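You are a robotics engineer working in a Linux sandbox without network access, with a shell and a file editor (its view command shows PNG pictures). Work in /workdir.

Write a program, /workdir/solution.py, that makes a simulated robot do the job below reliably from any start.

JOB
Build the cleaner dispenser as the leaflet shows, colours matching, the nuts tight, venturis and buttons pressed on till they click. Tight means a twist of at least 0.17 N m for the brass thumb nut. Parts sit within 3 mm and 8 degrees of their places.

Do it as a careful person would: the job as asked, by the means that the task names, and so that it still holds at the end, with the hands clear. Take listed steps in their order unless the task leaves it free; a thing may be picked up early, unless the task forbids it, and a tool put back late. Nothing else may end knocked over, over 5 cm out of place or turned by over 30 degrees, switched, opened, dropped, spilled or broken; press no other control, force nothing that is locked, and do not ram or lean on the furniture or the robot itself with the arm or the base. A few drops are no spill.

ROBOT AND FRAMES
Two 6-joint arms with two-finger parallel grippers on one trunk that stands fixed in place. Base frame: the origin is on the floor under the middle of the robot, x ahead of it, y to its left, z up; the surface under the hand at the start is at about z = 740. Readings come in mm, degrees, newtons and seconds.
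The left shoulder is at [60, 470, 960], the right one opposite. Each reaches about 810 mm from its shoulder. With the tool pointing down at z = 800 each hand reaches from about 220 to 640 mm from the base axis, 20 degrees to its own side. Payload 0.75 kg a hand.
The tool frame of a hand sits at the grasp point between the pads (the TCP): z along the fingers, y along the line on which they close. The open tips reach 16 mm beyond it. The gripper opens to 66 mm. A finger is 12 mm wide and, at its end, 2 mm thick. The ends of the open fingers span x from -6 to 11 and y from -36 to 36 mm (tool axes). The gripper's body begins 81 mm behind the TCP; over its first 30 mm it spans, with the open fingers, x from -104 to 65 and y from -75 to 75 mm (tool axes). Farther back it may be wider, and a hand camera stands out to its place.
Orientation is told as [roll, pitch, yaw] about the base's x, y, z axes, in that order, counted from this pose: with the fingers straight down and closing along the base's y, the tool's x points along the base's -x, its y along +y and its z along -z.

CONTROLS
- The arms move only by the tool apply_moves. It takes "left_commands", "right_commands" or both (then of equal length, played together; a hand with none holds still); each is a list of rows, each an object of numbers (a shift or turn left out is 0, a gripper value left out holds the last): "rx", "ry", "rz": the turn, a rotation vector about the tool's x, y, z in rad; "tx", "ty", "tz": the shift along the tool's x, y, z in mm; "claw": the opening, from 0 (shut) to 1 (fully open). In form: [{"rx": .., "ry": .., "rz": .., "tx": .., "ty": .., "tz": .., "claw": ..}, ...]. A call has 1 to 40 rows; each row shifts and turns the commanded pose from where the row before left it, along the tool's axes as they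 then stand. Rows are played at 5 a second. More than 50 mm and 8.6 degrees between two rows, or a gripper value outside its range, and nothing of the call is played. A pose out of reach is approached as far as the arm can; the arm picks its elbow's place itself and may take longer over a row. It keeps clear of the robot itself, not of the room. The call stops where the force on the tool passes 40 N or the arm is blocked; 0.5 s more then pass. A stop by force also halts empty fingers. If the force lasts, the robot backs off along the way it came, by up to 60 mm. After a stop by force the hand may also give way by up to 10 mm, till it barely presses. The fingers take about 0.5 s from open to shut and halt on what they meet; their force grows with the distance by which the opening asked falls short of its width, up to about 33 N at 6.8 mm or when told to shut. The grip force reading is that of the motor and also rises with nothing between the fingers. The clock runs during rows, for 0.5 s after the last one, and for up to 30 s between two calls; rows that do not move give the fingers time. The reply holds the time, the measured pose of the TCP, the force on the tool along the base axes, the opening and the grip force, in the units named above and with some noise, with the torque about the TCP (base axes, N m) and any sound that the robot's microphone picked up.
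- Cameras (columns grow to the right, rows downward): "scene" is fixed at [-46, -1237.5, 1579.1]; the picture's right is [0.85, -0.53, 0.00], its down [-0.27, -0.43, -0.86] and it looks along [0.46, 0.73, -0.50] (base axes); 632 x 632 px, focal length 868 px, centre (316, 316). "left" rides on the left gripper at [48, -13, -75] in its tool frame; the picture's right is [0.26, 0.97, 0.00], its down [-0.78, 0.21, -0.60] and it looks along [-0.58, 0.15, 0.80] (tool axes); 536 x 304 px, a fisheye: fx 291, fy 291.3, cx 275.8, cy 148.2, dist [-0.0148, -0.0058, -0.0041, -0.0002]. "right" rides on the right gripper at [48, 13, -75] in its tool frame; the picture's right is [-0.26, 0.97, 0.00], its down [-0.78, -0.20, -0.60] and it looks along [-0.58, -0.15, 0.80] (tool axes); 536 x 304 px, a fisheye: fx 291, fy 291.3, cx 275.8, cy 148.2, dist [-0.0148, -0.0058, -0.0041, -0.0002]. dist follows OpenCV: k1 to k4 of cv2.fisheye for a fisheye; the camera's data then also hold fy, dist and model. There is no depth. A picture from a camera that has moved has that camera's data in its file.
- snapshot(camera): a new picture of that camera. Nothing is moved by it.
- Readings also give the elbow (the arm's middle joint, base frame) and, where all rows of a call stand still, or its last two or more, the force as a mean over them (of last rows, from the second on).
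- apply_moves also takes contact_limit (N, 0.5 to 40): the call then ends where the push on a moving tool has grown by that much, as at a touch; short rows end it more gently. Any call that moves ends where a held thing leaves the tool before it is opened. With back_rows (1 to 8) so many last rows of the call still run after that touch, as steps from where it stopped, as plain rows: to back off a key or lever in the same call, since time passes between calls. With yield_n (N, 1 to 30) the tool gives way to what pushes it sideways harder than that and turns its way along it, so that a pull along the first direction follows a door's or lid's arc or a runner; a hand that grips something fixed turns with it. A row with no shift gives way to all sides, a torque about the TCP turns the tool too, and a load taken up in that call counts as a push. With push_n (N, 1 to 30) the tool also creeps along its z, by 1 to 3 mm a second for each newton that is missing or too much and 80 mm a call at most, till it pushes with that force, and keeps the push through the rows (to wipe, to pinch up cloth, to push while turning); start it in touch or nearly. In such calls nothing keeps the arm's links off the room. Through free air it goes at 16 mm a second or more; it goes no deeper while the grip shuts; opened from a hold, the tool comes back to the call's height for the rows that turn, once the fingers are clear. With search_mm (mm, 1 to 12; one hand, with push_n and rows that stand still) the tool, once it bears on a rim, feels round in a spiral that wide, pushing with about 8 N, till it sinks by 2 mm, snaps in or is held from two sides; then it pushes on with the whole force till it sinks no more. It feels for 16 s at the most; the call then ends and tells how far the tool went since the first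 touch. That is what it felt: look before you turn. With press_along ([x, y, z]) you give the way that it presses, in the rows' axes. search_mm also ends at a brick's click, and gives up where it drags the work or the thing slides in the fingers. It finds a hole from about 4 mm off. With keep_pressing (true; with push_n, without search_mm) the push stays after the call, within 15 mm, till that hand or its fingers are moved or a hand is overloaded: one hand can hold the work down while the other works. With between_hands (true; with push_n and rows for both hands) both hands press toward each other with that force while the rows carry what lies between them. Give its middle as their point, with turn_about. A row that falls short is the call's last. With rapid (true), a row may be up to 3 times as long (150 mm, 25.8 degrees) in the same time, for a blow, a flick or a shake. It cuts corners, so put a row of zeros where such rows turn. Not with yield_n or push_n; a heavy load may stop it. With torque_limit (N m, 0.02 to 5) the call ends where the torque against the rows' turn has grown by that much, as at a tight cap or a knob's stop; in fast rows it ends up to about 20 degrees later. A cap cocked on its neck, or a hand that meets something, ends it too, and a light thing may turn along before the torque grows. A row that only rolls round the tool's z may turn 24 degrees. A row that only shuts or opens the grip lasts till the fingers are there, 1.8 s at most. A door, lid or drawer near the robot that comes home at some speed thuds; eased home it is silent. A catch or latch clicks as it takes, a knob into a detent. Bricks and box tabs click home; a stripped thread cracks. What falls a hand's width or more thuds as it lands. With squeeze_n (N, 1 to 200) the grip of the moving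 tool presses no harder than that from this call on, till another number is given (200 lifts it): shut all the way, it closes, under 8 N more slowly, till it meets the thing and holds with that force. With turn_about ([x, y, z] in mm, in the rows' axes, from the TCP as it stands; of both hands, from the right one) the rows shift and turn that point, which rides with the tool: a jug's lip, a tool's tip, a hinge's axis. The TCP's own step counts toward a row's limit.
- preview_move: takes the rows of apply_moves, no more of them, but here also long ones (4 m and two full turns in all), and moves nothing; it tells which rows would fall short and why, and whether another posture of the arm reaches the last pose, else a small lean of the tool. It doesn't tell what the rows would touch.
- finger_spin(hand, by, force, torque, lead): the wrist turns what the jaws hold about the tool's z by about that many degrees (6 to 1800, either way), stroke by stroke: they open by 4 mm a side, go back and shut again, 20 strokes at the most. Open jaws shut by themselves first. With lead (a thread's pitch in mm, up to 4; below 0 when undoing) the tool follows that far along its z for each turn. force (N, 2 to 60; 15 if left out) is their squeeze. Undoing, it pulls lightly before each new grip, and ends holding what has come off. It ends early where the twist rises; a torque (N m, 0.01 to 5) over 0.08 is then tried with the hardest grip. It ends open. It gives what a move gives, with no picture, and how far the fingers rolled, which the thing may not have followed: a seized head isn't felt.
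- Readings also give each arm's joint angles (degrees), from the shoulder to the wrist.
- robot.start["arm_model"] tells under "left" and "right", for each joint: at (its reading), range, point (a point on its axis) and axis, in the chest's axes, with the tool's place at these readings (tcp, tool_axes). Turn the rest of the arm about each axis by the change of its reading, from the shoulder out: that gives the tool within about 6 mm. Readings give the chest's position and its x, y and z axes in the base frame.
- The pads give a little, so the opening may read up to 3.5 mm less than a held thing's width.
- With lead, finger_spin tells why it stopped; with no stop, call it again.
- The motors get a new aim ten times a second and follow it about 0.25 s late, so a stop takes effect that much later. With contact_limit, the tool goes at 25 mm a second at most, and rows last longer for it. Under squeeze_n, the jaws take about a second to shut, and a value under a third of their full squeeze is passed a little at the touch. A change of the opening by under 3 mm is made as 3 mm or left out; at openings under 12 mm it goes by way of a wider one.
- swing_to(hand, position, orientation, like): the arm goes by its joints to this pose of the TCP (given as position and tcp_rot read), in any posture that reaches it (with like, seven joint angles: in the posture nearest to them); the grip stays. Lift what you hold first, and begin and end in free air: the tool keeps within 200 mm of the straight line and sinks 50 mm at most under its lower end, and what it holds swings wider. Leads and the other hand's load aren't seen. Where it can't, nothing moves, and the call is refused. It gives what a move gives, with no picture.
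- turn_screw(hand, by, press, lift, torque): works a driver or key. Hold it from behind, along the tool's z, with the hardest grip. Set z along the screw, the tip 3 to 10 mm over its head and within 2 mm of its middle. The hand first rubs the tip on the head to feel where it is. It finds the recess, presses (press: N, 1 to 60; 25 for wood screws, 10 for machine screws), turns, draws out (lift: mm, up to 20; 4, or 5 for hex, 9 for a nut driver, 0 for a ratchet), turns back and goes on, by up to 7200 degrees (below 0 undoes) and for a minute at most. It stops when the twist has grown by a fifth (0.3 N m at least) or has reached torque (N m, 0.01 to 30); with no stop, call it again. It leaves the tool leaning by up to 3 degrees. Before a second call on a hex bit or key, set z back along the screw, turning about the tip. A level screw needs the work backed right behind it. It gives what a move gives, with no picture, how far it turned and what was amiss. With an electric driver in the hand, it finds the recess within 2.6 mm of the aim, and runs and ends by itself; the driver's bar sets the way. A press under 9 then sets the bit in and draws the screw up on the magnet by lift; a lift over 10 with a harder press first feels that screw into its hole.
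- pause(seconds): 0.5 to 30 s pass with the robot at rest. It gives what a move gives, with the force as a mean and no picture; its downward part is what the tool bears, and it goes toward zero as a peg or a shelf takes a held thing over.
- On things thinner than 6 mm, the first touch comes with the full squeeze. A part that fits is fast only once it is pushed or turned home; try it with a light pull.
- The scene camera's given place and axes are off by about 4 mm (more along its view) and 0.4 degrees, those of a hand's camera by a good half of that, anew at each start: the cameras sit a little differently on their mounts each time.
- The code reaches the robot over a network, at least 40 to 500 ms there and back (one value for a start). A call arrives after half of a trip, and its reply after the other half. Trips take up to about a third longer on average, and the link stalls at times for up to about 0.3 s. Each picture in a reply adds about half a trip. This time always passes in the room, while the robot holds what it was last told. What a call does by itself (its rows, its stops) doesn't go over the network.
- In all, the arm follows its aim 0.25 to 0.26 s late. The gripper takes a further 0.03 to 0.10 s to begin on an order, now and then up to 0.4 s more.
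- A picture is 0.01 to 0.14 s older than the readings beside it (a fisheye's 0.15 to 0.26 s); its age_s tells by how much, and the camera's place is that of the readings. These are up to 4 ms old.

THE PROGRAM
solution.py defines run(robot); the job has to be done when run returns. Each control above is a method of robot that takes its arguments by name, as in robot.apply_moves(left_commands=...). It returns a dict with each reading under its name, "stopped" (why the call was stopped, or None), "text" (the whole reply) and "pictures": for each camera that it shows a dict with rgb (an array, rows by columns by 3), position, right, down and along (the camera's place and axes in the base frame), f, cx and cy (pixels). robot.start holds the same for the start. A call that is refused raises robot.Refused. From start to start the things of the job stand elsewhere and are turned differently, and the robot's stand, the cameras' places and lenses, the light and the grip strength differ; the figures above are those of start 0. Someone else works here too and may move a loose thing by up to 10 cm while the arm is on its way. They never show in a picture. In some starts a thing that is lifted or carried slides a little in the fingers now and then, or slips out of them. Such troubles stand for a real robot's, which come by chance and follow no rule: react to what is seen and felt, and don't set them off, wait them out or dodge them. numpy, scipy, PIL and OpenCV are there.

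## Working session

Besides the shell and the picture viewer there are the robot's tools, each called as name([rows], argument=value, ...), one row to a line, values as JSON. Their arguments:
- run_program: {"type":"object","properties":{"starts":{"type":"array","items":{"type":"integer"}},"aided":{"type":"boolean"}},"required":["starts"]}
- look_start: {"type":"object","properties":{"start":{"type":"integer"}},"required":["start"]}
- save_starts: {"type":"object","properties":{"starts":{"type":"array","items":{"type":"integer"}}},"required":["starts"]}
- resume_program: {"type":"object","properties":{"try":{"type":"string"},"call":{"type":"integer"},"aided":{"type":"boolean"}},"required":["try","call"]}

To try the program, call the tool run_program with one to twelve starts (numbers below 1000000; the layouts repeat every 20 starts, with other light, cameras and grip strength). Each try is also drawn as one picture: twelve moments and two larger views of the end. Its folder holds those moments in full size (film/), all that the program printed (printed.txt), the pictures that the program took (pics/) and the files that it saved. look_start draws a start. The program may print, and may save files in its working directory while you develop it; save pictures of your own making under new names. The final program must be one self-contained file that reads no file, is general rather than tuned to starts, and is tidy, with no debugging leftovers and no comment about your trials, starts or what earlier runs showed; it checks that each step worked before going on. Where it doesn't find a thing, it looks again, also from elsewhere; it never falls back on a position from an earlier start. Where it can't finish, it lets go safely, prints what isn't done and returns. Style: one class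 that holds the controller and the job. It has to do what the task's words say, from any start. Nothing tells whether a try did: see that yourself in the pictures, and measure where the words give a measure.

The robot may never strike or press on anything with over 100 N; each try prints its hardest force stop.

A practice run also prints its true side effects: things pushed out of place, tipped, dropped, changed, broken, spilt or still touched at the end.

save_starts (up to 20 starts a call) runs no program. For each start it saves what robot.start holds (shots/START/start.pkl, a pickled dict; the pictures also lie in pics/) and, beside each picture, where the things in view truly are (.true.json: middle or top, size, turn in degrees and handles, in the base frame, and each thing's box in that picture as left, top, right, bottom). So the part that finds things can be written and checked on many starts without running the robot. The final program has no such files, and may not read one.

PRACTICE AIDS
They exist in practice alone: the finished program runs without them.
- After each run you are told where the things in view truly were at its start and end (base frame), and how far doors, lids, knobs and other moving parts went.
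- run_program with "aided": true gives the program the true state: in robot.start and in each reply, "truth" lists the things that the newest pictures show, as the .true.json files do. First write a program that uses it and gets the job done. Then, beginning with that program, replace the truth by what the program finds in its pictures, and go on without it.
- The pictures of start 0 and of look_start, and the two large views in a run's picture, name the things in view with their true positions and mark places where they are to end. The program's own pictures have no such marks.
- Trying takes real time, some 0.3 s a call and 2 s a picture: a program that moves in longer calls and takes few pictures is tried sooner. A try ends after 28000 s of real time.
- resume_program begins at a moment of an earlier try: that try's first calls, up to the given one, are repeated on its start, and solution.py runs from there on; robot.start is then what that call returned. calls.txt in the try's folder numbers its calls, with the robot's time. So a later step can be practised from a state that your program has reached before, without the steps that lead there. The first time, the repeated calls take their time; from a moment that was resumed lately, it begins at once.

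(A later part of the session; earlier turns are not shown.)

```bash
cd /workdir; cat src/c_vision*
```

```text
# ---------------------------------------------------------------- cameras

def make_view(picture):
    """A picture with its lens, ready for measuring."""
    rgb = np.asarray(picture["rgb"], np.float32)
    axes = np.array([picture["right"], picture["down"], picture["along"]], float).T
    view = SimpleNamespace(
        rgb=cv2.GaussianBlur(rgb, (0, 0), 0.6), size=np.array(rgb.shape[1::-1]), dist=picture.get("dist"),
        focal=np.array([picture["f"], picture.get("fy", picture["f"])], float),
        centre=np.array([picture["cx"], picture["cy"]], float) - 0.5,
        read=pose(Rotation.from_matrix(axes).as_matrix(), picture["position"]),
        hidden=np.zeros(rgb.shape[:2], bool), balance=np.zeros(3))
    return view


def distort(view, angle):
    return angle * (1 + sum(k * angle ** (2 * i + 2) for i, k in enumerate(view.dist)))


def project(view, points):
    points = np.asarray(points, float)
    if view.dist is None:
        return points[..., :2] / np.maximum(points[..., 2:], 1e-6) * view.focal + view.centre
    radius = np.hypot(points[..., 0], points[..., 1]) + 1e-9
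    angle = np.minimum(np.arctan2(radius, points[..., 2]), 1.5)
    return points[..., :2] * (distort(view, angle) / radius)[..., None] * view.focal + view.centre


def sight_lines(view, pixels):
    flat = (np.asarray(pixels, float) - view.centre) / view.focal
    radius = np.hypot(flat[..., 0], flat[..., 1]) + 1e-9
    angles = np.linspace(0, 1.5, 600)
    angle = np.arctan(radius) if view.dist is None else np.interp(radius, distort(view, angles), angles)
    return np.concatenate([flat * (np.sin(angle) / radius)[..., None], np.cos(angle)[..., None]], -1)


def is_shown(view, pixels, border=3):
    inside = np.all((pixels >= border) & (pixels <= view.size - 1 - border), -1)
    at = np.clip(np.round(pixels).astype(int), 0, view.size - 1)
    return inside & ~view.hidden[at[..., 1], at[..., 0]]


def colours_at(image, pixels):
    grid = pixels.reshape(len(pixels), -1, 2).astype(np.float32)
    found = cv2.remap(image, grid, None, cv2.INTER_LINEAR, borderMode=cv2.BORDER_REPLICATE)
    return found.reshape(pixels.shape[:-1] + (3,))


def tone(rgb):
    """Log brightness and two log colour contrasts, which shade hardly changes."""
    rgb = np.maximum(rgb, 0)
    level = rgb.mean(-1, keepdims=True)
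    red, green, blue = np.moveaxis(np.log(rgb + 0.15 * level + 6), -1, 0)
    return np.stack([np.log(level[..., 0] + 8), (red - blue) * 0.707, (2 * green - red - blue) * 0.408], -1)


# ---------------------------------------------------------------- solids

def cast(solid, origin, lines):
    """Where lines from one point first meet a solid: distance, piece and normal."""
    offset = (origin - solid.centre)[None]
    reciprocal = 1 / np.where(np.abs(lines) < 1e-9, 1e-9, lines)[:, None]
    middle, spread = -offset * reciprocal, solid.half[None] * np.abs(reciprocal)
    enter, leave = middle - spread, middle + spread
    enter = np.where(solid.across[None], -np.inf, enter)
    leave = np.where(solid.across[None], np.inf, leave)
    face = enter.argmax(2)
    near, far = enter.max(2), leave.min(2)
    a = lines ** 2 @ solid.across.T + 1e-12
    b = lines @ (offset[0] * solid.across).T
    c = (offset[0] ** 2 * solid.across).sum(1) - solid.radius ** 2
    root = np.sqrt(np.maximum(b * b - a * c, 0))
    on_barrel = solid.round & ((-b - root) / a > near)
    near = np.where(on_barrel, (-b - root) / a, near)
    far = np.where(solid.round, np.minimum(far, (-b + root) / a), far)
    near = np.where((near < far) & (near > 0), near, np.inf)
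    piece = near.argmin(1)
    each = np.arange(len(lines))
    distance = near[each, piece]
    radial = (origin + np.minimum(distance, 1e5)[:, None] * lines - solid.centre[piece]) * solid.across[piece]
    flat = -np.eye(3)[face[each, piece]] * np.sign(lines)
    barrel = on_barrel[each, piece]
    return distance, piece * 4 + np.where(barrel, 3, face[each, piece]), np.where(barrel[:, None], unit(radial), flat)


def outline(solid, origin, step):
    """Points on a solid's edges and contours as seen from a point, an angle of step apart."""
    pieces, spots, tangents = [], [], []
    eye = np.eye(3)
    for index in np.flatnonzero(solid.drawn):
        half, gap = solid.half[index], step * np.linalg.norm(origin - solid.centre[index])
        toward = origin - solid.centre[index]
        lines = []
        if solid.round[index]:
            axis = int(np.argmin(solid.across[index]))
            first, second, radius = (axis + 1) % 3, (axis + 2) % 3, solid.radius[index]
            angles = np.linspace(0, 2 * np.pi, max(8, int(2 * np.pi * radius / gap)), endpoint=False)[:, None]
            for end in (1, -1) if half[axis] > 0.2 else (1 if toward[axis] > 0 else -1,):
                spots.append(np.cos(angles) * eye[first] + np.sin(angles) * eye[second] + end * eye[axis])
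                tangents.append(np.cos(angles) * eye[second] - np.sin(angles) * eye[first])
                pieces.append(np.full(len(angles), index))
            away = np.hypot(toward[first], toward[second])
            if away > radius:
                for side in (1, -1):
                    angle = np.arctan2(toward[second], toward[first]) + side * np.arccos(radius / away)
                    lines.append((np.cos(angle) * eye[first] + np.sin(angle) * eye[second], axis))
        else:
            for axis in range(3):
                first, second = (axis + 1) % 3, (axis + 2) % 3
                for a, b in ((1, 1), (1, -1), (-1, 1), (-1, -1)):
                    facing = a * toward[first] > half[first] or b * toward[second] > half[second]
                    if facing and (half[2] > 0.2 or axis == 2 or (a if first == 2 else b) > 0):
                        lines.append((a * eye[first] + b * eye[second], axis))
        for base, axis in lines:
            count = int(2 * half[axis] / gap + 0.5)
            along = (np.arange(count)[:, None] + 0.5) / max(count, 1) * 2 - 1
            spots.append(base + along * eye[axis])
            tangents.append(np.tile(eye[axis], (count, 1)))
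            pieces.append(np.full(count, index))
    return np.concatenate(pieces), np.concatenate(spots), np.concatenate(tangents)


def render(view, bodies, pixels, up):
    """What the pixels should show, given solids and their poses in the camera's frame."""
    lines = sight_lines(view, pixels)
    depth = np.full(len(lines), np.inf)
    label = np.full(len(lines), -1)
    colour = np.tile(np.array(COLOURS["table"], float), (len(lines), 1))
    for number, (solid, frame) in enumerate(bodies):
        middle = carry(frame, solid.middle)
        near = np.flatnonzero(middle @ middle - np.maximum(lines @ middle, 0) ** 2 < solid.extent ** 2)
        if len(near):
            distance, face, normal = cast(solid, inverse(frame)[:3, 3], lines[near] @ frame[:3, :3])
            front = distance < depth[near]
            light = 0.72 + 0.28 * normal[front] @ (up @ frame[:3, :3])
            near = near[front]
            depth[near], label[near] = distance[front], number * 1000 + face[front]
            colour[near] = solid.colour[face[front] // 4] * light[:, None]
    return depth, label, colour


def edge_points(view, bodies, chosen, up, spacing):
    """The visible edge points of the chosen bodies, with the colours due on their two sides."""
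    rows = []
    for number in chosen:
        solid, frame = bodies[number]
        piece, spot, tangent = outline(solid, inverse(frame)[:3, 3], spacing / view.focal[0])
        point = carry(frame, solid.centre[piece] + spot * solid.half[piece])
        rows.append(np.c_[point, tangent @ frame[:3, :3].T, number * 250 + piece, spot])
    rows = np.vstack(rows)
    rows = rows[(rows[:, 2] > 5) & is_shown(view, project(view, rows[:, :3]))]
    point, pixel = rows[:, :3], project(view, rows[:, :3])
    along = project(view, point + 0.05 * rows[:, 3:6]) - pixel
    normal = unit(along)[:, ::-1] * [1, -1]
    probes = pixel[:, None] + normal[:, None] * np.array([-2.0, -0.2, 0.2, 2.0])[:, None]
    depth, label, colour = render(view, bodies, probes.reshape(-1, 2), up)
    depth, label, colour = depth.reshape(-1, 4), label.reshape(-1, 4), colour.reshape(-1, 4, 3)
    distance = np.linalg.norm(point, axis=1)
    own = (label[:, 1:3] // 4 == rows[:, 6:7]) & (np.abs(depth[:, 1:3] - distance[:, None]) < 3 + 0.02 * distance[:, None])
    due = tone(colour[:, [0, 3]])
    contrast = np.linalg.norm((due[:, 1] - due[:, 0]) * [1, 2, 2], axis=1)
    clean = np.abs(tone(colour[:, 1:3]) - due).max((1, 2)) < 0.2 + 0.15 * contrast
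    keep = own.any(1) & (label[:, 1] != label[:, 2]) & (contrast > 0.2) & clean
    return SimpleNamespace(point=point[keep], pixel=pixel[keep], normal=normal[keep], due=due[keep],
                           step=unit(colour[keep, 3] - colour[keep, 0]), open=label[keep][:, [0, 3]] < 0,
                           piece=rows[keep, 6].astype(int), spot=rows[keep, 7:])


def edge_likeness(view, edges, before, after):
    """How well (0 to 1) the tones found on both sides of each edge point fit those that are due."""
    due, open_side = edges.due[:, None], edges.open[:, None]
    found = np.stack([before, after], 2) - view.balance
    slack = 0.11 + 0.22 * np.linalg.norm(due[..., 1:], axis=-1)
    slack = slack + 0.1 * np.linalg.norm(due[:, :, 0, 1:] - due[:, :, 1, 1:], axis=-1)[..., None]
    hue = np.exp(-0.5 * ((found[..., 1:] - due[..., 1:]) ** 2).sum(-1) / slack ** 2)
    hue = np.where(open_side, 0.3 + 0.7 * hue, hue).prod(-1)
    jump, due_jump = found[:, :, 1] - found[:, :, 0], due[:, :, 1] - due[:, :, 0]
    bright = np.exp(-0.5 * ((jump[..., 0] - due_jump[..., 0]) / (0.3 + 0.45 * np.abs(due_jump[..., 0]))) ** 2)
    weights = np.array([1.0, 4.0, 4.0])
    share = (jump * due_jump) @ weights / (due_jump ** 2 @ weights)
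    return hue * bright * np.clip(share * 3, 0, 1)


def best_shifts(view, edges, reach, count):
    """The shifts of the whole outline in the picture that fit best."""
    stride = 2 if reach < 45 else 3
    line = np.arange(-(int(reach) // stride), int(reach) // stride + 1) * stride
    grid = np.stack(np.meshgrid(line, line), -1).reshape(-1, 2)
    some = slice(None, None, max(1, len(edges.point) // 140))
    edges = SimpleNamespace(**{name: values[some] for name, values in vars(edges).items()})
    places = edges.pixel[:, None] + grid
    tones = tone(view.rgb).astype(np.float32)
    sides = [colours_at(tones, places + side * edges.normal[:, None]) for side in (-2.5, 2.5)]
    likeness = np.where(is_shown(view, places), edge_likeness(view, edges, *sides), 0.1)
    score = likeness.mean(0) * (1 - 0.25 * (grid ** 2).sum(1) / reach ** 2)
    found = []
    for _ in range(count):
        best = grid[score.argmax()]
        if found and score.max() < 0.7 * found[0][1]:
            break
        found.append((best, score.max()))
        score[np.linalg.norm(grid - best, axis=1) < 7] = -1
    return [best for best, _ in found]


def edge_candidates(view, edges, reach):
    """Along each edge point's normal: where the picture has edges, and how well each fits."""
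    offsets = np.arange(-reach - 2, reach + 2.1, 0.5)
    places = edges.pixel[:, None] + edges.normal[:, None] * offsets[:, None]
    aside = edges.normal[:, None, ::-1] * [1, -1]
    profile = sum(colours_at(view.rgb, places + k * aside) for k in (-1, 0, 1)) / 3
    level = (profile * edges.step[:, None]).sum(-1)
    slope = level[:, 2:] - level[:, :-2]
    left, mid, right = slope[:, 2:-4], slope[:, 3:-3], slope[:, 4:-2]
    peak = (mid > left) & (mid >= right) & (mid > 1.2) & is_shown(view, places[:, 4:-4])
    where = offsets[4:-4] + 0.25 * (left - right) / np.minimum(left + right - 2 * mid, -1e-6) * peak
    tones = tone(profile)
    return where, edge_likeness(view, edges, tones[:, :-8], tones[:, 8:]) * peak


def pixel_jacobian(view, points):
    """How pixels move with a twist of the points in the camera's frame."""
    base = project(view, points)
    by_shift = np.stack([(project(view, points + 0.01 * axis) - base) / 0.01 for axis in np.eye(3)], -1)
    return np.concatenate([by_shift, np.cross(points[:, None], by_shift)], -1)


def settle_outline(view, edges_at, prior, twist):
    """Draws an outline onto the picture's edges, from a first twist."""
    weight_of_prior = np.linalg.inv(prior)
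    for reach, widths in ((8, (4, 3, 2.2, 1.6)), (5, (2.2, 1.5, 1.1)), (3, (1.2, 0.9, 0.7, 0.7))):
        edges = edges_at(twist_pose(twist))
        if len(edges.point) < 8:
            return None
        where, likeness = edge_candidates(view, edges, reach)
        slopes = np.einsum("ni,nij->nj", edges.normal, pixel_jacobian(view, edges.point))
        change = np.zeros(6)
        for width in widths:
            miss = where - (slopes @ change)[:, None]
            share = likeness * np.exp(-0.5 * (miss / width) ** 2)
            total = share.sum(1)
            trust = total / (total + 0.1)
            scale = 1 / (max(width, 0.8) ** 2 * max(1.0, np.sqrt(trust.sum() / 12)))
            miss = (share * miss).sum(1) / (total + 1e-9)
            information = scale * slopes.T @ (slopes * trust[:, None])
            pull = scale * slopes.T @ (trust * miss)
            last = np.linalg.solve(information + weight_of_prior, pull - weight_of_prior @ (twist + change))
            change = change + last
        twist = pose_twist(twist_pose(change) @ twist_pose(twist))
    return SimpleNamespace(twist=twist, information=information, pull=pull - information @ last,
                           quality=float(trust.mean()), support=float(trust.sum()), edges=edges, trust=trust,
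                           miss=miss + slopes @ (change - last), surprise=float(twist @ weight_of_prior @ twist))


def fit_outline(view, edges_at, prior, tries=2):
    """Finds the twist (camera frame) that lays an outline on the picture; None if it is out of sight."""
    edges = edges_at(np.eye(4))
    if len(edges.point) < 8:
        return None
    slopes = pixel_jacobian(view, edges.point)
    mean = slopes.mean(0)
    spread = mean @ prior @ mean.T
    reach = min(3 * np.sqrt(np.linalg.eigvalsh(spread)[1]), 75)
    starts = [np.zeros(2)] if reach < 6 else best_shifts(view, edges, reach, tries)
    gain = prior @ mean.T @ np.linalg.inv(spread + np.eye(2))
    results = [settle_outline(view, edges_at, prior, gain @ start) for start in starts]
    results = [result for result in results if result is not None]
    return max(results, key=lambda r: r.quality * r.support ** 0.25 * np.exp(-r.surprise / 200), default=None)


def fit(view, bodies, chosen, up, prior, tries=2):
    """Fits the chosen bodies as one rigid group, the others hiding what they hide."""
    def edges_at(move):
        moved = [(solid, move @ frame if k in chosen else frame) for k, (solid, frame) in enumerate(bodies)]
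        return edge_points(view, moved, chosen, up, 4.0)
    return fit_outline(view, edges_at, prior, tries)


def paints_in(view):
    """For each group of colours, the pixels that show it."""
    tones = tone(view.rgb) - view.balance
    warmth, greenness = tones[..., 1] - 0.02, tones[..., 2] - 0.02
    hue = np.degrees(np.arctan2(greenness, warmth))
    nearest = np.abs(wrap(hue[..., None] - list(HUES.values()))).argmin(-1)
    strength = np.hypot(warmth, greenness)
    paints = {name: (nearest == k) & (strength > (0.42 if name == "blue" else 0.3)) for k, name in enumerate(HUES)}
    plain = (strength < 0.2) & (warmth > -0.11)
    wire = cv2.morphologyEx(plain.astype(np.uint8), cv2.MORPH_CLOSE, np.ones((5, 5), np.uint8)) > 0
    return dict(paints, brass=paints["yellow"], steel=plain, wire=wire,
                white=plain & (tones[..., 0] > 4.5), black=plain & (tones[..., 0] < 4.62))


def silhouette(view, solid, frame, paint=None):
    """The pixels that a solid covers, or those of its pieces of one paint."""
    mask = np.zeros(view.hidden.shape, np.uint8)
    for own, hull in solid.hulls:
        points = carry(frame, hull)
        points = points[points[:, 2] > 5]
        if paint in (None, own) and len(points):
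            cv2.fillConvexPoly(mask, cv2.convexHull(np.round(project(view, points) * 4).astype(np.int32)), 1, shift=2)
    return mask


def grown(mask, pixels):
    return cv2.dilate(mask.astype(np.uint8), np.ones((2 * pixels + 1,) * 2, np.uint8)) > 0


def blobs_in(mask, least):
    """Each patch of a mask, as its own mask and its middle."""
    opened = cv2.morphologyEx(mask.astype(np.uint8), cv2.MORPH_OPEN, np.ones((2, 2), np.uint8))
    count, labels, stats, middles = cv2.connectedComponentsWithStats(opened)
    return [(labels == k, middles[k]) for k in range(1, count) if stats[k, cv2.CC_STAT_AREA] >= least]


def best_overlap(evidence, mask):
    """The shift that lays a mask on the most evidence, and how much that is."""
    left, top, width, height = cv2.boundingRect(mask)
    if not width:
        return np.zeros(2), 0.0
    slack = max(width, height) // 3 + 2
    window = np.pad(evidence, slack)[top:top + height + 2 * slack, left:left + width + 2 * slack]
    _, most, _, at = cv2.minMaxLoc(cv2.matchTemplate(window, np.float32(mask[top:top + height, left:left + width]), cv2.TM_CCORR))
    return np.array(at, float) - slack, most


def finger_points(points, side, opening):
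    points = np.array(points, float)
    points[..., 1] = side * (points[..., 1] + opening / 2)
    return points


def finger_edges(view, tool, opening, contour=None):
    """The fingers' own contour, for a pose of the tool in the camera's frame."""
    contour = np.array(FINGER_CONTOUR if contour is None else contour)
    points, normals = [], []
    for side in (-1, 1):
        corners = carry(tool, finger_points(contour, side, opening))
        for start, end, count in zip(corners, corners[1:], (22, 7, 22)):
            line = start + np.linspace(0.06, 0.94, count)[:, None] * (end - start)
            along = unit(project(view, line + 0.01 * (end - start)) - project(view, line))
            points.append(line)
            normals.append(along[:, ::-1] * [-side, side])
    points, normals = np.vstack(points), np.vstack(normals)
    count = len(points)
    due = tone(np.array([COLOURS["black"], COLOURS["table"]], float))
    return SimpleNamespace(point=points, pixel=project(view, points), normal=normals, due=np.tile(due, (count, 1, 1)),
                           step=np.full((count, 3), 0.577), open=np.tile([False, True], (count, 1)),
                           piece=np.zeros(count, int), spot=np.zeros((count, 3)))


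def finger_mask(view, tool, opening):
    mask = np.zeros(view.hidden.shape, np.uint8)
    for side in (-1, 1):
        for hull in FINGER_HULLS:
            corners = carry(tool, finger_points(hull, side, opening))
            between = corners[:, None, None] + np.linspace(0, 0.5, 4)[:, None] * (corners[None] - corners[:, None])[:, :, None]
            cv2.fillConvexPoly(mask, cv2.convexHull(np.round(project(view, between.reshape(-1, 3))).astype(np.int32)), 1)
    return grown(mask, 2)
```

```bash
cd /workdir; cat src/d_arm* src/d_grasp* src/e_core*
```

```text
# ---------------------------------------------------------------- arms

JOINTS = [0, 1, 3, 4, 5, 6]
STIFFNESS = np.array([43.0, 265.0, 227.0, 10.0, 37.0, 10.4])
FRICTION = np.radians([0.24, 0.8, 0.5, 0.12, 0.15, 0.38])
LEAST_STEP = np.radians([0.04, 0.05, 0.08, 0.1, 0.1, 0.15])
WRIST = 200.0
REACH = 597.0
FULL_OPENING = 66.0
CALIBRATION_VIEWS = [(300, 5, 0, 0), (240, 10, 35, 0), (220, 25, -15, 35), (200, 15, 25, -45), (190, 30, 40, 0)]
OFFSETS, STAND, MOUNT, PLAY = (slice(k, k + 6) for k in (0, 6, 12, 18))
ARM_DOUBT = np.r_[np.radians([1.5, 1.5, 2, 2.5, 2.5, 2.5]), [1.0] * 3, [0.002] * 3,
                  [1.5, 1.5, 2.5], [0.005] * 3, [0.5] * 3, [0.002] * 3]


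def read_pose(reply, hand):
    return pose(tool_axes(reply[hand + "_tcp_rot"]), reply[hand + "_position"])


def make_arm(start, hand, slot):
    model = start["arm_model"][hand]
    chest = np.array([0.0, 0.0, round(start["chest position"][2])])
    points = np.array(model["point"])[JOINTS] + chest
    tool = pose(Rotation.from_matrix(np.transpose(model["tool_axes"])).as_matrix(), model["tcp"] + chest)
    mount = inverse(read_pose(start, hand)) @ make_view(start["pictures"][hand]).read
    home = np.radians(model["at"])[JOINTS]
    return SimpleNamespace(
        hand=hand, side=1 if hand == "left" else -1, slot=slot, home=home, limits=np.radians(model["range"])[JOINTS],
        points=points, axes=unit(np.array(model["axis"])[JOINTS]), home_tool=tool, shoulder=points[1],
        mount=mount, offsets=np.zeros(6), stand=np.eye(4), play=np.eye(4),
        angles=home, aim=home, opening=FULL_OPENING, held=None, grasp=None, balance=np.zeros(3),
        lag=np.radians([0, 0.5, 0.1, 0, 0, 0]), friction=FRICTION.copy())


def links(arm, angles):
    """The tool's pose, and each joint's axis and a point on it."""
    frame, axes, points = np.eye(4), np.empty((6, 3)), np.empty((6, 3))
    for k in range(6):
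        axes[k], points[k] = frame[:3, :3] @ arm.axes[k], carry(frame, arm.points[k])
        rotation = turn(arm.axes[k] * (angles[k] - arm.home[k]))
        frame = frame @ pose(rotation, arm.points[k] - rotation @ arm.points[k])
    return frame @ arm.home_tool, axes, points


def solve_angles(arm, tool, angles):
    for _ in range(40):
        frame, axes, points = links(arm, angles)
        miss = np.r_[tool[:3, 3] - frame[:3, 3], 300 * turn_vector(tool[:3, :3] @ frame[:3, :3].T)]
        if np.linalg.norm(miss) < 0.003:
            break
        slopes = np.vstack([np.cross(axes, frame[:3, 3] - points).T, 300 * axes.T])
        step = np.linalg.solve(slopes.T @ slopes + 4 * np.eye(6), slopes.T @ miss)
        angles = angles + step * min(1, 0.3 / np.abs(step).max())
    return angles


def joint_sag(arm, angles, force=(0, 0, 0)):
    """How far each joint's aim must lead it to bear the arm and to exert a force at the fingers."""
    tool, axes, points = links(arm, angles)
    loads = [(2, 7.85 * UP, (points[1] + 2 * points[2]) / 3), (3, 7.26 * UP, (points[2] + points[4]) / 2),
             (6, 9.32 * UP, points[5] + tool[:3, :3] @ [-8, 0, -25]), (6, force, carry(tool, [3, 0, 12]))]
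    torque = sum((np.arange(6) < count) * (axes * np.cross(place - points, load)).sum(1) for count, load, place in loads)
    return torque / 1000 / STIFFNESS


def wrist_of(tool):
    return tool[:3, 3] - WRIST * tool[:3, 2]


def stretch(arm, tool):
    return float(np.linalg.norm(wrist_of(tool) - arm.shoulder))


def bearing(arm, point):
    return heading(np.asarray(point)[:2] - arm.shoulder[:2])


def leaning(azimuth, tilt):
    """The tool's axes with the fingers down, leaning by tilt toward azimuth and closing across it."""
    return about_z(azimuth) @ turn([0, -np.radians(tilt), 0]) @ FINGERS_DOWN


def drawn_in(arm, tool):
    """The pose shifted toward the shoulder, if it is out of reach."""
    outward = wrist_of(tool) - arm.shoulder
    return shift(*-unit(outward) * max(0.0, np.linalg.norm(outward) - REACH - 3)) @ tool


def between(start, end, step, degrees):
    """Poses from start to end, the wrist going straight."""
    rotation = turn_vector(end[:3, :3] @ start[:3, :3].T)
    length = max(np.linalg.norm(end[:3, 3] - start[:3, 3]) / step, np.degrees(np.linalg.norm(rotation)) / degrees)
    path = []
    for share in np.linspace(0, 1, int(length) + 2)[1:]:
        axes = turn(rotation * share) @ start[:3, :3]
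        path.append(pose(axes, (1 - share) * wrist_of(start) + share * wrist_of(end) + WRIST * axes[:, 2]))
    return path


def rows_between(start, end):
    step = pose_twist(inverse(start) @ end)
    count = int(max(np.linalg.norm(step[:3]) / 49, np.degrees(np.linalg.norm(step[3:])) / 8.4)) + 1
    return [dict(zip(("tx", "ty", "tz", "rx", "ry", "rz"),
                     map(float, np.r_[turn(-step[3:] * k / count) @ step[:3], step[3:]] / count))) for k in range(count)]


def sense_of(travel):
    """Which way each joint slides; 0 where it should stay."""
    return np.sign(travel) * np.clip(np.abs(travel) / LEAST_STEP - 1, 0, 1)


def aim_for(arm, angles, sense, force=(0, 0, 0)):
    return angles + joint_sag(arm, angles, force) + arm.lag + arm.friction * sense


def pressing_aim(arm, angles, force):
    """The aim with which the fingers press down with a force, over and above the joints' friction."""
    load = joint_sag(arm, angles, -1.1 * force * UP) - joint_sag(arm, angles)
    return aim_for(arm, angles, np.clip(load / arm.friction, -1, 1)) + load


def raised(arm, tool, height, at):
    """A pose higher up, leaning out about a point of the tool, so that no joint sticks on the way down."""
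    point = carry(tool, at)
    lean = turn(about_z(bearing(arm, point)) @ [0, -np.radians(0.13 * height), 0])
    return pose(lean, point + height * UP - lean @ point) @ tool


def viewpoint(arm, point, distance, tilt=0.0, swerve=0.0, spin=0.0, sight=26.0):
    """A tool pose within reach from which the camera sees a point between the open fingers."""
    line = np.array([-np.sin(np.radians(sight)), 0, np.cos(np.radians(sight))])
    for lean in np.arange(tilt, 50, 2.5):
        axes = leaning(bearing(arm, point) + swerve, lean) @ about_z(spin)
        tool = pose(axes, point - axes @ (distance * line + arm.mount[:3, 3] * [1, 0, 1]))
        if stretch(arm, tool) <= REACH - 5:
            break
    return drawn_in(arm, tool)


def upright_angles(arm, tool):
    """A first guess of the joints for a pose, elbow up and wrist unwound."""
    azimuth = bearing(arm, wrist_of(tool))
    return np.radians([-arm.side * azimuth, 20, 65, 0, 80, arm.side * wrap(heading(tool[:3, 1]) - 90 - azimuth)])


# ---------------------------------------------------------------- grasps

PAD = np.array([3.6, 0.0, 12.0])
ANY_WAY = range(0, 360, 15)
ENDWAYS = [*range(-40, 41, 10), *range(140, 221, 10)]
# Where the fingers close on a part: axis, lowest height of the tips, width, azimuths, whether the faces are flat, and a cost.
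GRIPS = {
    "chassis": [((x, VALVE_ROW), 20, 38, ENDWAYS, False, abs(x) / 2) for x, _, _ in CHANNELS],
    "venturi": [((0, 0), 6, 20, (90, 270), True, 0), ((0, 0), 21.5, 17, ANY_WAY, False, 3)],
    "tip": [((0, 0), 13.3, 15, ANY_WAY, False, 0)], "piston": [((0, 0), 36, 9.6, ANY_WAY, False, 0)],
    "cover": [((0, 0), 2.5, 52, (0, 180), True, 0)], "nut": [((0, 0), 4, NUT_WIDTH, ANY_WAY, False, 0)],
    "spring": [((0, 0), 8, 16.4, ANY_WAY, False, 0)], "button": [((0, 0), 6, 30.7, ANY_WAY, False, 0)]}
# Where the fingertips press on a part: height, opening and azimuths.
PRESS_POINTS = {"venturi": (20, 21.5, (0, 180)), "button": (17.5, 10, ANY_WAY)}
FINGERTIP = np.array([3.6, 0.0, 17.2])
HAND_BOXES = np.array([[(-35, -75, -220), (35, 75, -81)], [(-104, -28, -130), (0, 28, -81)], [(33, -30, -100), (66, 30, -67)]], float)
HAND_CORNERS = np.array([corner for box in HAND_BOXES for corner in product(*box.T)])


def grasps_of(kind):
    """Every pose of the tool on a part that is worth trying."""
    for (at, low, width, azimuths, flat, cost), tilt in product(GRIPS[kind], range(0, 61, 4)):
        for azimuth in azimuths:
            axes = leaning(azimuth, tilt)
            point = np.r_[at, low - ((FINGER_CONTOUR[1:3] - PAD) @ axes[2]).min()]
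            yield SimpleNamespace(frame=pose(axes, point - axes @ PAD), point=point, width=width, flat=flat, tilt=tilt, cost=cost)


def room_for(width):
    return min(width + 13, FULL_OPENING)


def hand_gap(points, opening):
    """How near points in the tool's frame come to the hand."""
    x, y, depth = points[:, 0], np.abs(points[:, 1]) - opening / 2, 17.3 - points[:, 2]
    finger = np.max([-depth, -y, 0.92 * (y - 2.5 - 0.43 * depth), y - 27, 0.94 * (-x - 1.5 - 0.357 * depth),
                     x - 8.8 - 0.2 * depth - 8 * (depth > 55), np.abs(x) - 30], 0)
    boxes = np.maximum(HAND_BOXES[:, :1] - points, points - HAND_BOXES[:, 1:]).max(2)
    return min(finger.min(), boxes.min())


def box_gap(points, solid):
    """How far points in a solid's frame lie outside the box around it."""
    return np.linalg.norm(np.maximum(np.maximum(solid.low - points, points - solid.high), 0), axis=-1).min()


def lowest_point(tool, opening):
    tips = [finger_points(FINGER_CONTOUR, side, opening) for side in (-1, 1)]
    return carry(tool, np.vstack(tips + [HAND_CORNERS]))[:, 2].min()


def strain(arm, tool):
    """How awkward a pose is for an arm; infinite if it is out of reach."""
    twisted = abs(wrap(heading(tool[:3, 1]) - 90 - bearing(arm, wrist_of(tool))))
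    tilt = angle_between(tool[:3, 2], -UP)
    if stretch(arm, tool) > REACH - 4 or twisted > 130 or tilt > 62:
        return np.inf
    return (tilt / 15) ** 2 + (twisted / 50) ** 2 + max(0.0, stretch(arm, tool) - REACH + 14) / 10


def hover_over(tool):
    return shift(0, 0, 16) @ tool @ shift(0, 0, -26)


def alike(thing, frame):
    """The poses in which a thing looks as it does in this one."""
    turns = ANY_WAY if thing.kind in ROUND_KINDS else (0, 180) if thing.kind == "cover" else (0,)
    return [frame @ pose(about_z(degrees), [0, 0, 0]) for degrees in turns]


def levelled(frame, height=TABLE):
    return standing(*frame[:2, 3], heading(frame[:3, 0]), height)


class Assembler:
    """Drives both arms, keeps track of the parts and builds the dispenser."""

    def __init__(self, robot):
        self.robot = robot
        self.arms = [make_arm(robot.start, hand, 24 * k) for k, hand in enumerate(("left", "right"))]
        self.left, self.right = self.arms
        self.things = make_things(2 * len(ARM_DOUBT))
        self.chassis, self.rack, self.cover = self.things[:3]
        self.doubt = np.diag(np.r_[ARM_DOUBT, ARM_DOUBT, np.zeros(6 * len(self.things))] ** 2)
        self.heard = ""
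        self.upset = False
        self.take_readings(robot.start)

    # ------------------------------------------------------------ moving

    def call(self, control, **arguments):
        try:
            reply = getattr(self.robot, control)(**arguments)
        except self.robot.Refused as refusal:
            raise RuntimeError(f"{control} was refused: {refusal}") from refusal
        self.heard += reply["text"]
        self.take_readings(reply)
        return reply

    def take_readings(self, reply):
        for arm in self.arms:
            if arm.hand + "_position" in reply:
                near = np.radians(reply[arm.hand + "_joint angles"])[JOINTS]
                self.note_angles(arm, solve_angles(arm, read_pose(reply, arm.hand), near))
                arm.opening, arm.torque = reply[arm.hand + "_gripper_width"], reply[arm.hand + "_torque"]

    def note_angles(self, arm, angles):
        """What was learnt about the arm's play holds less, the farther the arm has gone since."""
        kept = np.exp(-max(0.0, np.linalg.norm((angles - arm.angles) * [1, 0.6, 0.4, 0.5, 0.5, 0.4]) - 0.002) / 0.5)
        play = np.arange(len(self.doubt))[arm.slot:][PLAY]
        self.doubt[play] *= kept
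        self.doubt[:, play] *= kept
        self.doubt[play, play] += (1 - kept ** 2) * ARM_DOUBT[PLAY] ** 2
        arm.play, arm.angles = twist_pose(kept * pose_twist(arm.play)), angles

    def tool(self, arm):
        """Where the tool truly is."""
        return arm.stand @ links(arm, arm.angles + arm.offsets)[0] @ arm.play

    def angles_for(self, arm, tool, near):
        goal = drawn_in(arm, inverse(arm.stand) @ tool @ inverse(arm.play))
        return solve_angles(arm, goal, near + arm.offsets) - arm.offsets

    def swing(self, arm, aim, wait=True):
        """Gives the joints an aim outright, which is more exact than rows are."""
        frame = links(arm, aim)[0]
        angles = Rotation.from_matrix(frame[:3, :3] @ FINGERS_DOWN).as_euler("xyz", degrees=True)
        stopped = self.call("swing_to", hand=arm.hand, position=frame[:3, 3].tolist(), orientation=angles.tolist(),
                            like=np.insert(np.degrees(aim), 2, 0).tolist())["stopped"]
        if wait:
            self.call("pause", seconds=0.5)
        arm.aim = arm.angles if stopped else aim
        return stopped

    def play_aims(self, arm, aims, rest=1, opening=None, **options):
        """Plays joint aims as rows. Tells why the call stopped, or None."""
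        frames = [links(arm, aim)[0] for aim in [arm.aim] + aims]
        rows = [row for start, end in zip(frames, frames[1:]) for row in rows_between(start, end)]
        rows += [{"tx": 0.0} for _ in range(rest)]
        if opening is not None:
            rows[0]["claw"] = float(np.clip(opening / FULL_OPENING, 0, 1))
        for first in range(0, len(rows), 40):
            reply = self.call("apply_moves", **{arm.hand + "_commands": rows[first:first + 40]}, **options)
            if reply["stopped"] or "out of reach" in reply["text"]:
                arm.aim = arm.angles
                return reply["stopped"] or "out of reach"
        arm.aim = aims[-1] if aims else arm.aim
        return None

    def glide(self, arm, *waypoints, step=30.0, force=(0, 0, 0), **options):
        """Takes the tool through true poses, leading each joint by its sag, its friction and the force to exert."""
        corners, angles, aims = (self.tool(arm),) + waypoints, arm.angles, []
        paths = [between(start, end, step, 7.0) for start, end in zip(corners, corners[1:])]
        paths[-1][-1:] = between(([corners[-2]] + paths[-1])[-2], corners[-1], step / 3, 2.5)
        for path in paths:
            steps = [angles]
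            for tool in path:
                steps.append(self.angles_for(arm, tool, steps[-1]))
            for k, angles in enumerate(steps):
                sense = sense_of(steps[min(k + 2, len(path))] - steps[max(0, min(k - 1, len(path) - 3))])
                aims.append(aim_for(arm, angles, sense, force) if k else aim_for(arm, angles, 0.7 * sense))
        return self.play_aims(arm, aims, **options)

    def settle(self, arm, goal, learning=0.0):
        """Goes a short way to a true pose; in free air, the lag of the joints is learnt from what is missed."""
        before, angles = arm.angles, self.angles_for(arm, goal, arm.angles)
        stopped = self.swing(arm, aim_for(arm, angles, sense_of(angles - before)))
        if not stopped and np.abs(angles - arm.angles).max() < np.radians(3):
            slid = np.sign(arm.angles - before) * (np.abs(arm.angles - before) > LEAST_STEP)
            lead = arm.aim - aim_for(arm, arm.angles, slid)
            unexplained = learning * (lead - np.clip(lead, -arm.friction, arm.friction) * (slid == 0))
            arm.lag = arm.lag + 0.9 * unexplained
            arm.friction = np.clip(arm.friction + 0.1 * unexplained * slid, 0.6 * FRICTION, 1.6 * FRICTION)
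        return stopped

    def miss(self, arm, goal, at):
        return carry(goal, at) - carry(self.tool(arm), at)

    def lead_in(self, arm, goal, at):
        """The pose from which every joint slides to the goal."""
        angles = self.angles_for(arm, raised(arm, goal, 10, at), upright_angles(arm, goal)) + np.radians([0.4, 0, 0, 0.45, 0, 0.6])
        return arm.stand @ links(arm, angles + arm.offsets)[0] @ arm.play

    def align(self, arm, goal, at, within):
        """Comes down to a pose again and again, till a point of the tool is where it should be."""
        for attempt in range(6):
            start = self.lead_in(arm, goal, at)
            if np.linalg.norm(self.miss(arm, start, at)) > 16:
                self.insist(self.glide(arm, start))
            else:
                angles = self.angles_for(arm, start, arm.angles)
                self.insist(self.swing(arm, aim_for(arm, angles, sense_of(angles - arm.angles)), wait=False))
            self.insist(self.settle(arm, goal, learning=0.5))
            if np.linalg.norm(self.miss(arm, goal, at) * [1, 1, 0.5]) <= within * (1 + 0.15 * attempt):
                break

    def relax(self, arm):
        """Takes all push off the tool."""
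        self.swing(arm, aim_for(arm, arm.angles, 0))

    def set_fingers(self, arm, opening, **options):
        return self.play_aims(arm, [], rest=4, opening=opening, **options)
```

```bash
cd /workdir; cat src/f_sense* src/g_plan*
```

```text
    # ------------------------------------------------------------ keeping track

    def known(self):
        return [thing for thing in self.things if thing.frame is not None]

    def place_of(self, thing):
        """The pose of a thing, or of the tool of an arm, in the base frame."""
        if thing is None:
            return np.eye(4)
        return self.tool(thing) if hasattr(thing, "hand") else self.place_of(thing.holder) @ thing.frame

    def slopes_of(self, thing):
        """How a thing or a tool moves in the base frame with each of the unknowns."""
        slopes = np.zeros((6, len(self.doubt)))
        if thing is None:
            return slopes
        own = slopes[:, thing.slot:]
        if hasattr(thing, "hand"):
            _, axes, points = links(thing, thing.angles + thing.offsets)
            own[:, OFFSETS] = np.vstack([np.cross(points, axes).T, axes.T])
            own[:, STAND], own[:, PLAY] = adjoint(shift(*thing.shoulder)), adjoint(self.tool(thing))
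            return slopes
        own[:, :6] = adjoint(self.place_of(thing.holder) @ shift(*thing.frame[:3, 3]))
        return slopes + self.slopes_of(thing.holder)

    def camera(self, arm):
        return self.tool(arm) @ arm.mount

    def put_down(self, thing, holder, frame, spread, about=None):
        """Notes where a thing is on its holder, and how unsure that is (mm and degrees, about a point)."""
        thing.holder, thing.frame = holder, frame
        own = slice(thing.slot, thing.slot + 6)
        lever = adjoint(shift(*(np.zeros(3) if about is None else about - frame[:3, 3])))
        self.doubt[own] = self.doubt[:, own] = 0
        self.doubt[own, own] = lever @ variances(spread) @ lever.T

    def lose(self, thing):
        if thing.frame is not None:
            thing.last, thing.holder, thing.frame = self.place_of(thing)[:3, 3], None, None

    def loosen(self, thing, spread):
        own = slice(thing.slot, thing.slot + 6)
        self.doubt[own, own] += variances(spread)

    def correct(self, change):
        for arm in self.arms:
            own = change[arm.slot:]
            arm.offsets = arm.offsets + own[OFFSETS]
            arm.stand = shift(*arm.shoulder) @ twist_pose(own[STAND]) @ shift(*-arm.shoulder) @ arm.stand
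            arm.mount, arm.play = arm.mount @ twist_pose(own[MOUNT]), arm.play @ twist_pose(own[PLAY])
        for thing in self.known():
            own = change[thing.slot:]
            thing.frame = pose(turn(own[3:6]) @ thing.frame[:3, :3], thing.frame[:3, 3] + own[:3])

    def absorb(self, slopes, prior, result, keep_doubt=False):
        """Takes a fitted outline into the estimate of the arms and the things."""
        shared = self.doubt @ slopes.T
        self.correct(shared @ np.linalg.solve(prior, result.twist))
        if not keep_doubt:
            self.doubt -= shared @ np.linalg.solve(np.eye(6) + result.information @ prior, result.information) @ shared.T
            self.doubt = (self.doubt + self.doubt.T) / 2

    # ------------------------------------------------------------ looking

    def look(self, arm):
        """A picture of the hand's camera, its fingers masked and its colours balanced on the table's."""
        view = make_view(self.call("snapshot", camera=arm.hand)["pictures"][arm.hand])
        view.arm, view.hidden = arm, finger_mask(view, inverse(arm.mount), arm.opening)
        pixels = np.mgrid[8:view.size[0] - 8:12, 8:view.size[1] - 8:12].reshape(2, -1).T.astype(float)
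        ground = self.on_level(view, pixels, TABLE)
        bare = is_shown(view, pixels) & (render(view, self.bodies(view), pixels, UP)[1] < 0) & on_table(ground)
        if bare.sum() > 40:
            arm.balance = np.median(tone(colours_at(view.rgb, pixels[bare])), 0) - tone(np.array(COLOURS["table"]))
        view.balance = arm.balance
        view.paints = paints_in(view)
        return view

    def on_level(self, view, pixels, height):
        """Where the sight lines of pixels meet a level plane."""
        camera = self.camera(view.arm)
        lines = sight_lines(view, pixels) @ camera[:3, :3].T
        return camera[:3, 3] + lines * (camera[2, 3] - height) / np.maximum(-lines[..., 2:], 1e-3)

    def bodies(self, view):
        from_base = inverse(self.camera(view.arm))
        return [(thing.solid, from_base @ self.place_of(thing)) for thing in self.known()]

    def sight_slopes(self, view, thing):
        """How a thing moves before the camera with each of the unknowns."""
        slopes = adjoint(inverse(self.camera(view.arm))) @ (self.slopes_of(thing) - self.slopes_of(view.arm))
        slopes[:, view.arm.slot:][:, MOUNT] -= np.eye(6)
        return slopes

    def match(self, view, thing):
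        """Fits a thing's outline in a picture, near where it is thought to be."""
        number = [other is thing for other in self.known()].index(True)
        bodies, slopes = self.bodies(view), self.sight_slopes(view, thing)
        lever = adjoint(bodies[number][1] @ shift(*thing.solid.middle))
        prior = slopes @ self.doubt @ slopes.T + lever @ variances(PICTURE_NOISE) @ lever.T
        group = [number] + [k for k, other in enumerate(self.known()) if other.holder is thing and other.fitted]
        result = fit(view, bodies, group, self.camera(view.arm)[2, :3], prior)
        if result is None or result.surprise > 40:
            return None
        result.slopes, result.prior = slopes, prior
        result.moved = np.linalg.norm(np.linalg.solve(lever, result.twist) * [1, 1, 1, 200, 200, 200])
        return result

    def measure(self, view, thing, least=0.4, support=9):
        """Learns from a thing's outline in a picture. Gives the fit, or None if it was not seen."""
        for first in (True, False):
            result = self.match(view, thing)
            if result is None or result.quality < least or result.support < support:
                return None
            again = first and result.moved > 6
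            self.absorb(result.slopes, result.prior, result, keep_doubt=again)
            if not again:
                return result

    def remeasure(self, view, thing, spread):
        """Measures a thing that may have shifted by about so much; it is taken to have only where that fits better."""
        stayed, doubt = self.match(view, thing), self.doubt.copy()
        self.loosen(thing, spread)
        shifted = self.match(view, thing)
        if shifted is None or shifted.quality < (1.15 * stayed.quality + 0.02 if stayed else 0.4):
            self.doubt = doubt
        return self.measure(view, thing)

    def measure_fingers(self, view):
        """Learns from the fingers' outline how the camera sits on the hand."""
        arm, hidden = view.arm, view.hidden
        slopes = np.zeros((6, len(self.doubt)))
        slopes[:, arm.slot:][:, MOUNT] = -np.eye(6)
        prior = slopes @ self.doubt @ slopes.T + variances([0.1] * 3 + [0.03] * 3)
        view.hidden = np.zeros_like(hidden)
        result = fit_outline(view, lambda move: finger_edges(view, move @ inverse(arm.mount), arm.opening), prior)
        if result is not None and result.quality > 0.4:
            self.absorb(slopes, prior, result)
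        view.hidden = finger_mask(view, inverse(arm.mount), arm.opening)
        return result

    # ------------------------------------------------------------ finding

    def spot_chassis(self, view):
        """Tries the chassis on each pair of its coloured labels or rings."""
        marks = {colour: [middle for _, middle in blobs_in(view.paints[colour] & ~view.hidden, 15)] for _, colour, _ in CHANNELS}
        from_base, guesses = inverse(self.camera(view.arm)), []
        for (start, first, _), (end, second, _) in combinations(CHANNELS, 2):
            for ends, (row, height) in product(product(marks[first], marks[second]), ((LABEL_ROW, PLATE_TOP), (VALVE_ROW, VALVE_TOP))):
                a, b = self.on_level(view, np.array(ends), TABLE + height)
                if abs(np.linalg.norm(b - a) / (end - start) - 1) < 0.2 and on_table(a):
                    frame = standing(*(a + b)[:2] / 2, heading(b - a)) @ shift(-(start + end) / 2, -row, 0)
                    mask = (silhouette(view, self.chassis.solid, from_base @ frame) > 0) & ~view.hidden
                    guesses.append(((mask & view.paints["steel"]).sum() / (mask.sum() + 1000), frame))
        before = self.chassis.frame, self.doubt.copy()
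        for _, frame in sorted(guesses, key=lambda guess: -guess[0])[:3]:
            self.put_down(self.chassis, None, frame, [15, 15, 0.1, 0.05, 0.05, 5])
            if self.measure(view, self.chassis, 0.55, 80):
                return True
        self.chassis.frame, self.doubt = before
        return False

    def find_chassis(self, arm):
        """Finds the chassis afresh, looking first where it last was."""
        near = (530, 0, TABLE) if self.chassis.frame is None else carry(self.chassis.frame, [0, -20, 0])
        for point, angles in [(near, (0, 0, 0)), (near, (10, 30, 0)), (near, (10, -30, 0))] + list(self.survey_spots(arm)):
            view = self.look_at(arm, point, 320, *angles)
            self.measure_fingers(view)
            if self.spot_chassis(view):
                return
        raise RuntimeError("the chassis is not to be seen")

    def covered(self, view, things, paint=None):
        from_base = inverse(self.camera(view.arm))
        return sum((silhouette(view, thing.solid, from_base @ self.place_of(thing), paint) for thing in things),
                   np.zeros(view.hidden.shape)) > 0

    def lay_on_blob(self, view, thing, rest, blob, middle, unsure):
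        """The pose in which a resting thing's silhouette best fills a patch of its colour, and how well (0 to 1)."""
        from_base = inverse(self.camera(view.arm))
        centre = carry(rest, thing.solid.middle)

        def lay(pixel, yaw):
            frame = standing(*self.on_level(view, pixel, TABLE + centre[2])[:2], yaw) @ shift(-centre[0], -centre[1], 0) @ rest
            return frame, silhouette(view, thing.solid, from_base @ frame)

        if not 0.3 < blob.sum() / (lay(middle, 45)[1].sum() + 1) < 3 or not on_table(lay(middle, 0)[0][:3, 3]):
            return None, 0.0
        evidence = np.where(blob, 1, np.where(unsure, 0, -1)).astype(np.float32)
        period = 180 if thing.kind in ("cover", "rack") else 360
        yaws = [0] if thing.kind in ROUND_KINDS and abs(rest[2, 2]) > 0.5 else np.arange(0, period, period / 24)
        for step in (period / 72, period / 216, 0):
            tries = [best_overlap(evidence, lay(middle, yaw)[1]) + (yaw,) for yaw in yaws]
            move, _, yaw = max(tries, key=lambda one: one[1])
            middle, yaws = middle + move, [yaw] if len(yaws) == 1 else yaw + step * np.arange(-1, 2)
        frame, mask = lay(middle, yaw)
        shown = (mask > 0) & (blob | ~unsure)
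        whole = is_shown(view, project(view, carry(from_base @ frame, thing.solid.skin)), 0).mean()
        return frame, (shown & blob).sum() / (shown | blob).sum() * min(1.0, whole / 0.8, shown.sum() / (0.6 * mask.sum() + 1))

    def spot_parts(self, view, tumbled):
        """Looks for the missing things in the patches of their colours that nothing known accounts for."""
        for colour in dict.fromkeys(thing.colour for thing in self.things[1:] if thing.frame is None):
            paint, known = paint_of(colour), self.known()
            taken = view.hidden | grown(self.covered(view, known, paint), 3)
            unsure = taken | self.covered(view, known) | sum(view.paints[name] for name in HUES if name != paint).astype(bool)
            rivals = {thing.kind: thing for thing in self.things[1:] if paint_of(thing.colour) == paint}.values()
            for blob, middle in blobs_in(view.paints[colour] & ~taken, 40):
                guesses = [self.lay_on_blob(view, thing, shift(0, 0, 3 * (thing.kind == "tip")), blob, middle, unsure) + (thing,)
                           for thing in rivals if paint != "plain" or thing.colour == colour]
                if tumbled and max(guess[1] for guess in guesses) < 0.8:
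                    guesses += [self.lay_on_blob(view, thing, rest, blob, middle, unsure) + (thing,)
                                for _, _, thing in guesses for rest in TUMBLED.get(thing.kind, [])]
                guesses = [(self.outline_quality(view, thing, frame) * overlap * (1.15 if frame[2, 2] > 0.5 else 1), frame, thing)
                           for frame, overlap, thing in guesses if overlap > 0.55]
                if guesses:
                    _, frame, like = max(guesses, key=lambda guess: guess[0])
                    self.adopt(view, like.kind, paint, frame)

    def outline_quality(self, view, thing, frame):
        seen = inverse(self.camera(view.arm)) @ frame
        lever = adjoint(inverse(self.camera(view.arm)) @ shift(*carry(frame, thing.solid.middle)))
        prior = lever @ variances(table_spread(thing, frame)) @ lever.T
        result = fit(view, [(thing.solid, seen)] + self.bodies(view), [0], self.camera(view.arm)[2, :3], prior)
        return result.quality if result else 0.0

    def adopt(self, view, kind, paint, frame):
        for thing in self.things:
            if thing.frame is None and thing.kind == kind and paint_of(thing.colour) == paint:
                self.put_down(thing, None, frame, table_spread(thing, frame), carry(frame, thing.solid.middle))
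                if not self.measure(view, thing, 0.5):
                    thing.frame = None
                return

    def share_shown(self, view, thing):
        """The share of a thing's place in a picture that has its colour; not a number if too little of it is in sight."""
        others = [other for other in self.known() if other is not thing and other is not thing.holder and other.kind != "rack"]
        due = self.covered(view, [thing])
        free = due & ~view.hidden & ~self.covered(view, others)
        return view.paints[thing.colour][free].mean() if free.sum() > max(50, 0.4 * due.sum()) else np.nan

    def review(self, view, *measured, needed=False):
        """Forgets the loose things that are gone, measures the given ones and looks for those that are missing."""
        for thing in self.known():
            if thing.holder is None and thing is not self.chassis and self.share_shown(view, thing) < 0.2:
                self.lose(thing)
        for thing in measured:
            if thing.frame is not None and not self.measure(view, thing) and needed:
                self.lose(thing)
        self.spot_parts(view, self.upset)

    def look_at(self, arm, point, distance, *angles):
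        self.travel(arm, viewpoint(arm, np.asarray(point, float), distance, *angles), None if arm.held else FULL_OPENING)
        return self.look(arm)

    def survey_spots(self, arm):
        """Points of an arm's side of the table to look at, and how to turn the hand; later rounds look from elsewhere."""
        spots = [(420, 170), (580, 200), (640, 330), (470, 330)] if arm.side > 0 else [(400, -270), (560, -270), (640, -420), (480, -440)]
        for angles in ((0, 0, 0), (15, 35, 0), (15, -35, 0)):
            for x, y in spots + [(330, 0), (520, 0), (280, 250 * arm.side)] * any(angles):
                yield (x, y, TABLE), angles

    def calibrate(self, arm, views):
        """Learns from the chassis and the fingers how an arm and its camera truly stand."""
        self.take_turn(arm)
        for distance, tilt, swerve, spin in views:
            view = self.look_at(arm, carry(self.chassis.frame, 20 * UP), distance, tilt, swerve * arm.side, spin)
            self.measure_fingers(view)
            if not self.measure(view, self.chassis, 0.5, 60) and not self.spot_chassis(view):
                self.find_chassis(arm)

    def survey(self, arm, wanted, at_least=0):
        """Looks over an arm's side of the table till the wanted things are found."""
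        for number, (point, angles) in enumerate(self.survey_spots(arm)):
            if number >= at_least and all(thing.frame is not None for thing in wanted):
                return
            self.upset |= number > 10
            self.review(self.look_at(arm, point, 280, *angles), *[thing for thing in self.known() if thing.holder is None])
    # ------------------------------------------------------------ planning

    def obstacles(self, without=()):
        """The surface points of what lies about, and the middle and size of each thing."""
        things = [thing for thing in self.known() if not hasattr(thing.holder, "hand") and not any(thing is other for other in without)]
        return [(carry(self.place_of(thing), thing.solid.skin), carry(self.place_of(thing), thing.solid.middle), thing.solid.extent)
                for thing in things]

    def gaps(self, tool, opening, obstacles, load=None):
        """How near the hand, with its load, comes to the table and to each obstacle."""
        gaps, from_base = [lowest_point(tool, opening) - TABLE], inverse(tool)
        for points, middle, extent in obstacles:
            if np.linalg.norm(middle - tool[:3, 3]) < extent + 170:
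                points = carry(from_base, points)
                gaps.append(hand_gap(points, opening))
                if load is not None:
                    gaps.append(box_gap(carry(inverse(load.frame), points), load.solid))
        return np.array(gaps)

    def pose_cost(self, arm, tool, width, obstacles):
        """How awkward and how tight a pose is for gripping or letting go."""
        cost = strain(arm, tool)
        if cost < np.inf:
            gaps = self.gaps(tool, room_for(width), obstacles)
            cost += np.inf if gaps.min() < 0.4 else (np.maximum(6 - gaps, 0) ** 2).sum() / 5
        return cost

    def best_release(self, arm, thing, frame, goal, width, obstacles):
        """The cost and the turn with which a thing, held like this, is best put in a place."""
        return min(((self.pose_cost(arm, place @ inverse(frame), width, obstacles), place) for place in alike(thing, goal)),
                   key=lambda option: option[0])

    def choose_grasp(self, arm, thing, goal, without=()):
        """The best grasp for taking a thing to a goal, or None."""
        here, now, later = self.place_of(thing), self.obstacles(without), self.obstacles((thing, *without))
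        releases, best = {}, None
        for number, grasp in enumerate(grasps_of(thing.kind)):
            if strain(arm, here @ grasp.frame) + grasp.cost >= (best.cost if best else np.inf):
                continue
            key = grasp.tilt if thing.kind in ROUND_KINDS else number
            if key not in releases:
                releases[key] = self.best_release(arm, thing, inverse(grasp.frame), goal, grasp.width, later)[0]
            grasp.cost += releases[key] + self.pose_cost(arm, here @ grasp.frame, grasp.width, now)
            if grasp.cost < (best.cost if best else np.inf):
                best = grasp
        return best

    def choose_arm(self, thing, goal):
        """The arm with the best grasp, and that grasp."""
        options = [(arm, self.choose_grasp(arm, thing, goal)) for arm in self.arms]
        return min(options, key=lambda option: option[1].cost if option[1] else np.inf)

    def free_places(self, arm, thing, avoid, target=None):
        """Places on the table for a thing, clear of the others and of some points, the roomiest and nearest first."""
        here = self.place_of(thing)
        points = np.vstack([points for points, _, _ in self.obstacles([thing])] + [avoid])
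        spots = np.mgrid[230:640:15, -600:420:15].reshape(2, -1).T
        yaw = -90.0 if thing.kind in ("venturi", "cover") else 0.0
        outline = carry(standing(0, 0, yaw), thing.solid.skin)[::7, :2]
        room = cKDTree(points[:, :2]).query(spots[:, None] + outline, distance_upper_bound=60)[0].min(1)
        away = np.linalg.norm(spots - arm.shoulder[:2], axis=1)
        cost = np.linalg.norm(spots - (here[:2, 3] if target is None else target), axis=1) / 6 - np.minimum(room, 45)
        usable = np.flatnonzero((room > 18) & (away > 300) & (away < REACH - 20))
        return [standing(*spots[k], yaw) for k in usable[cost[usable].argsort()][:12]]
```

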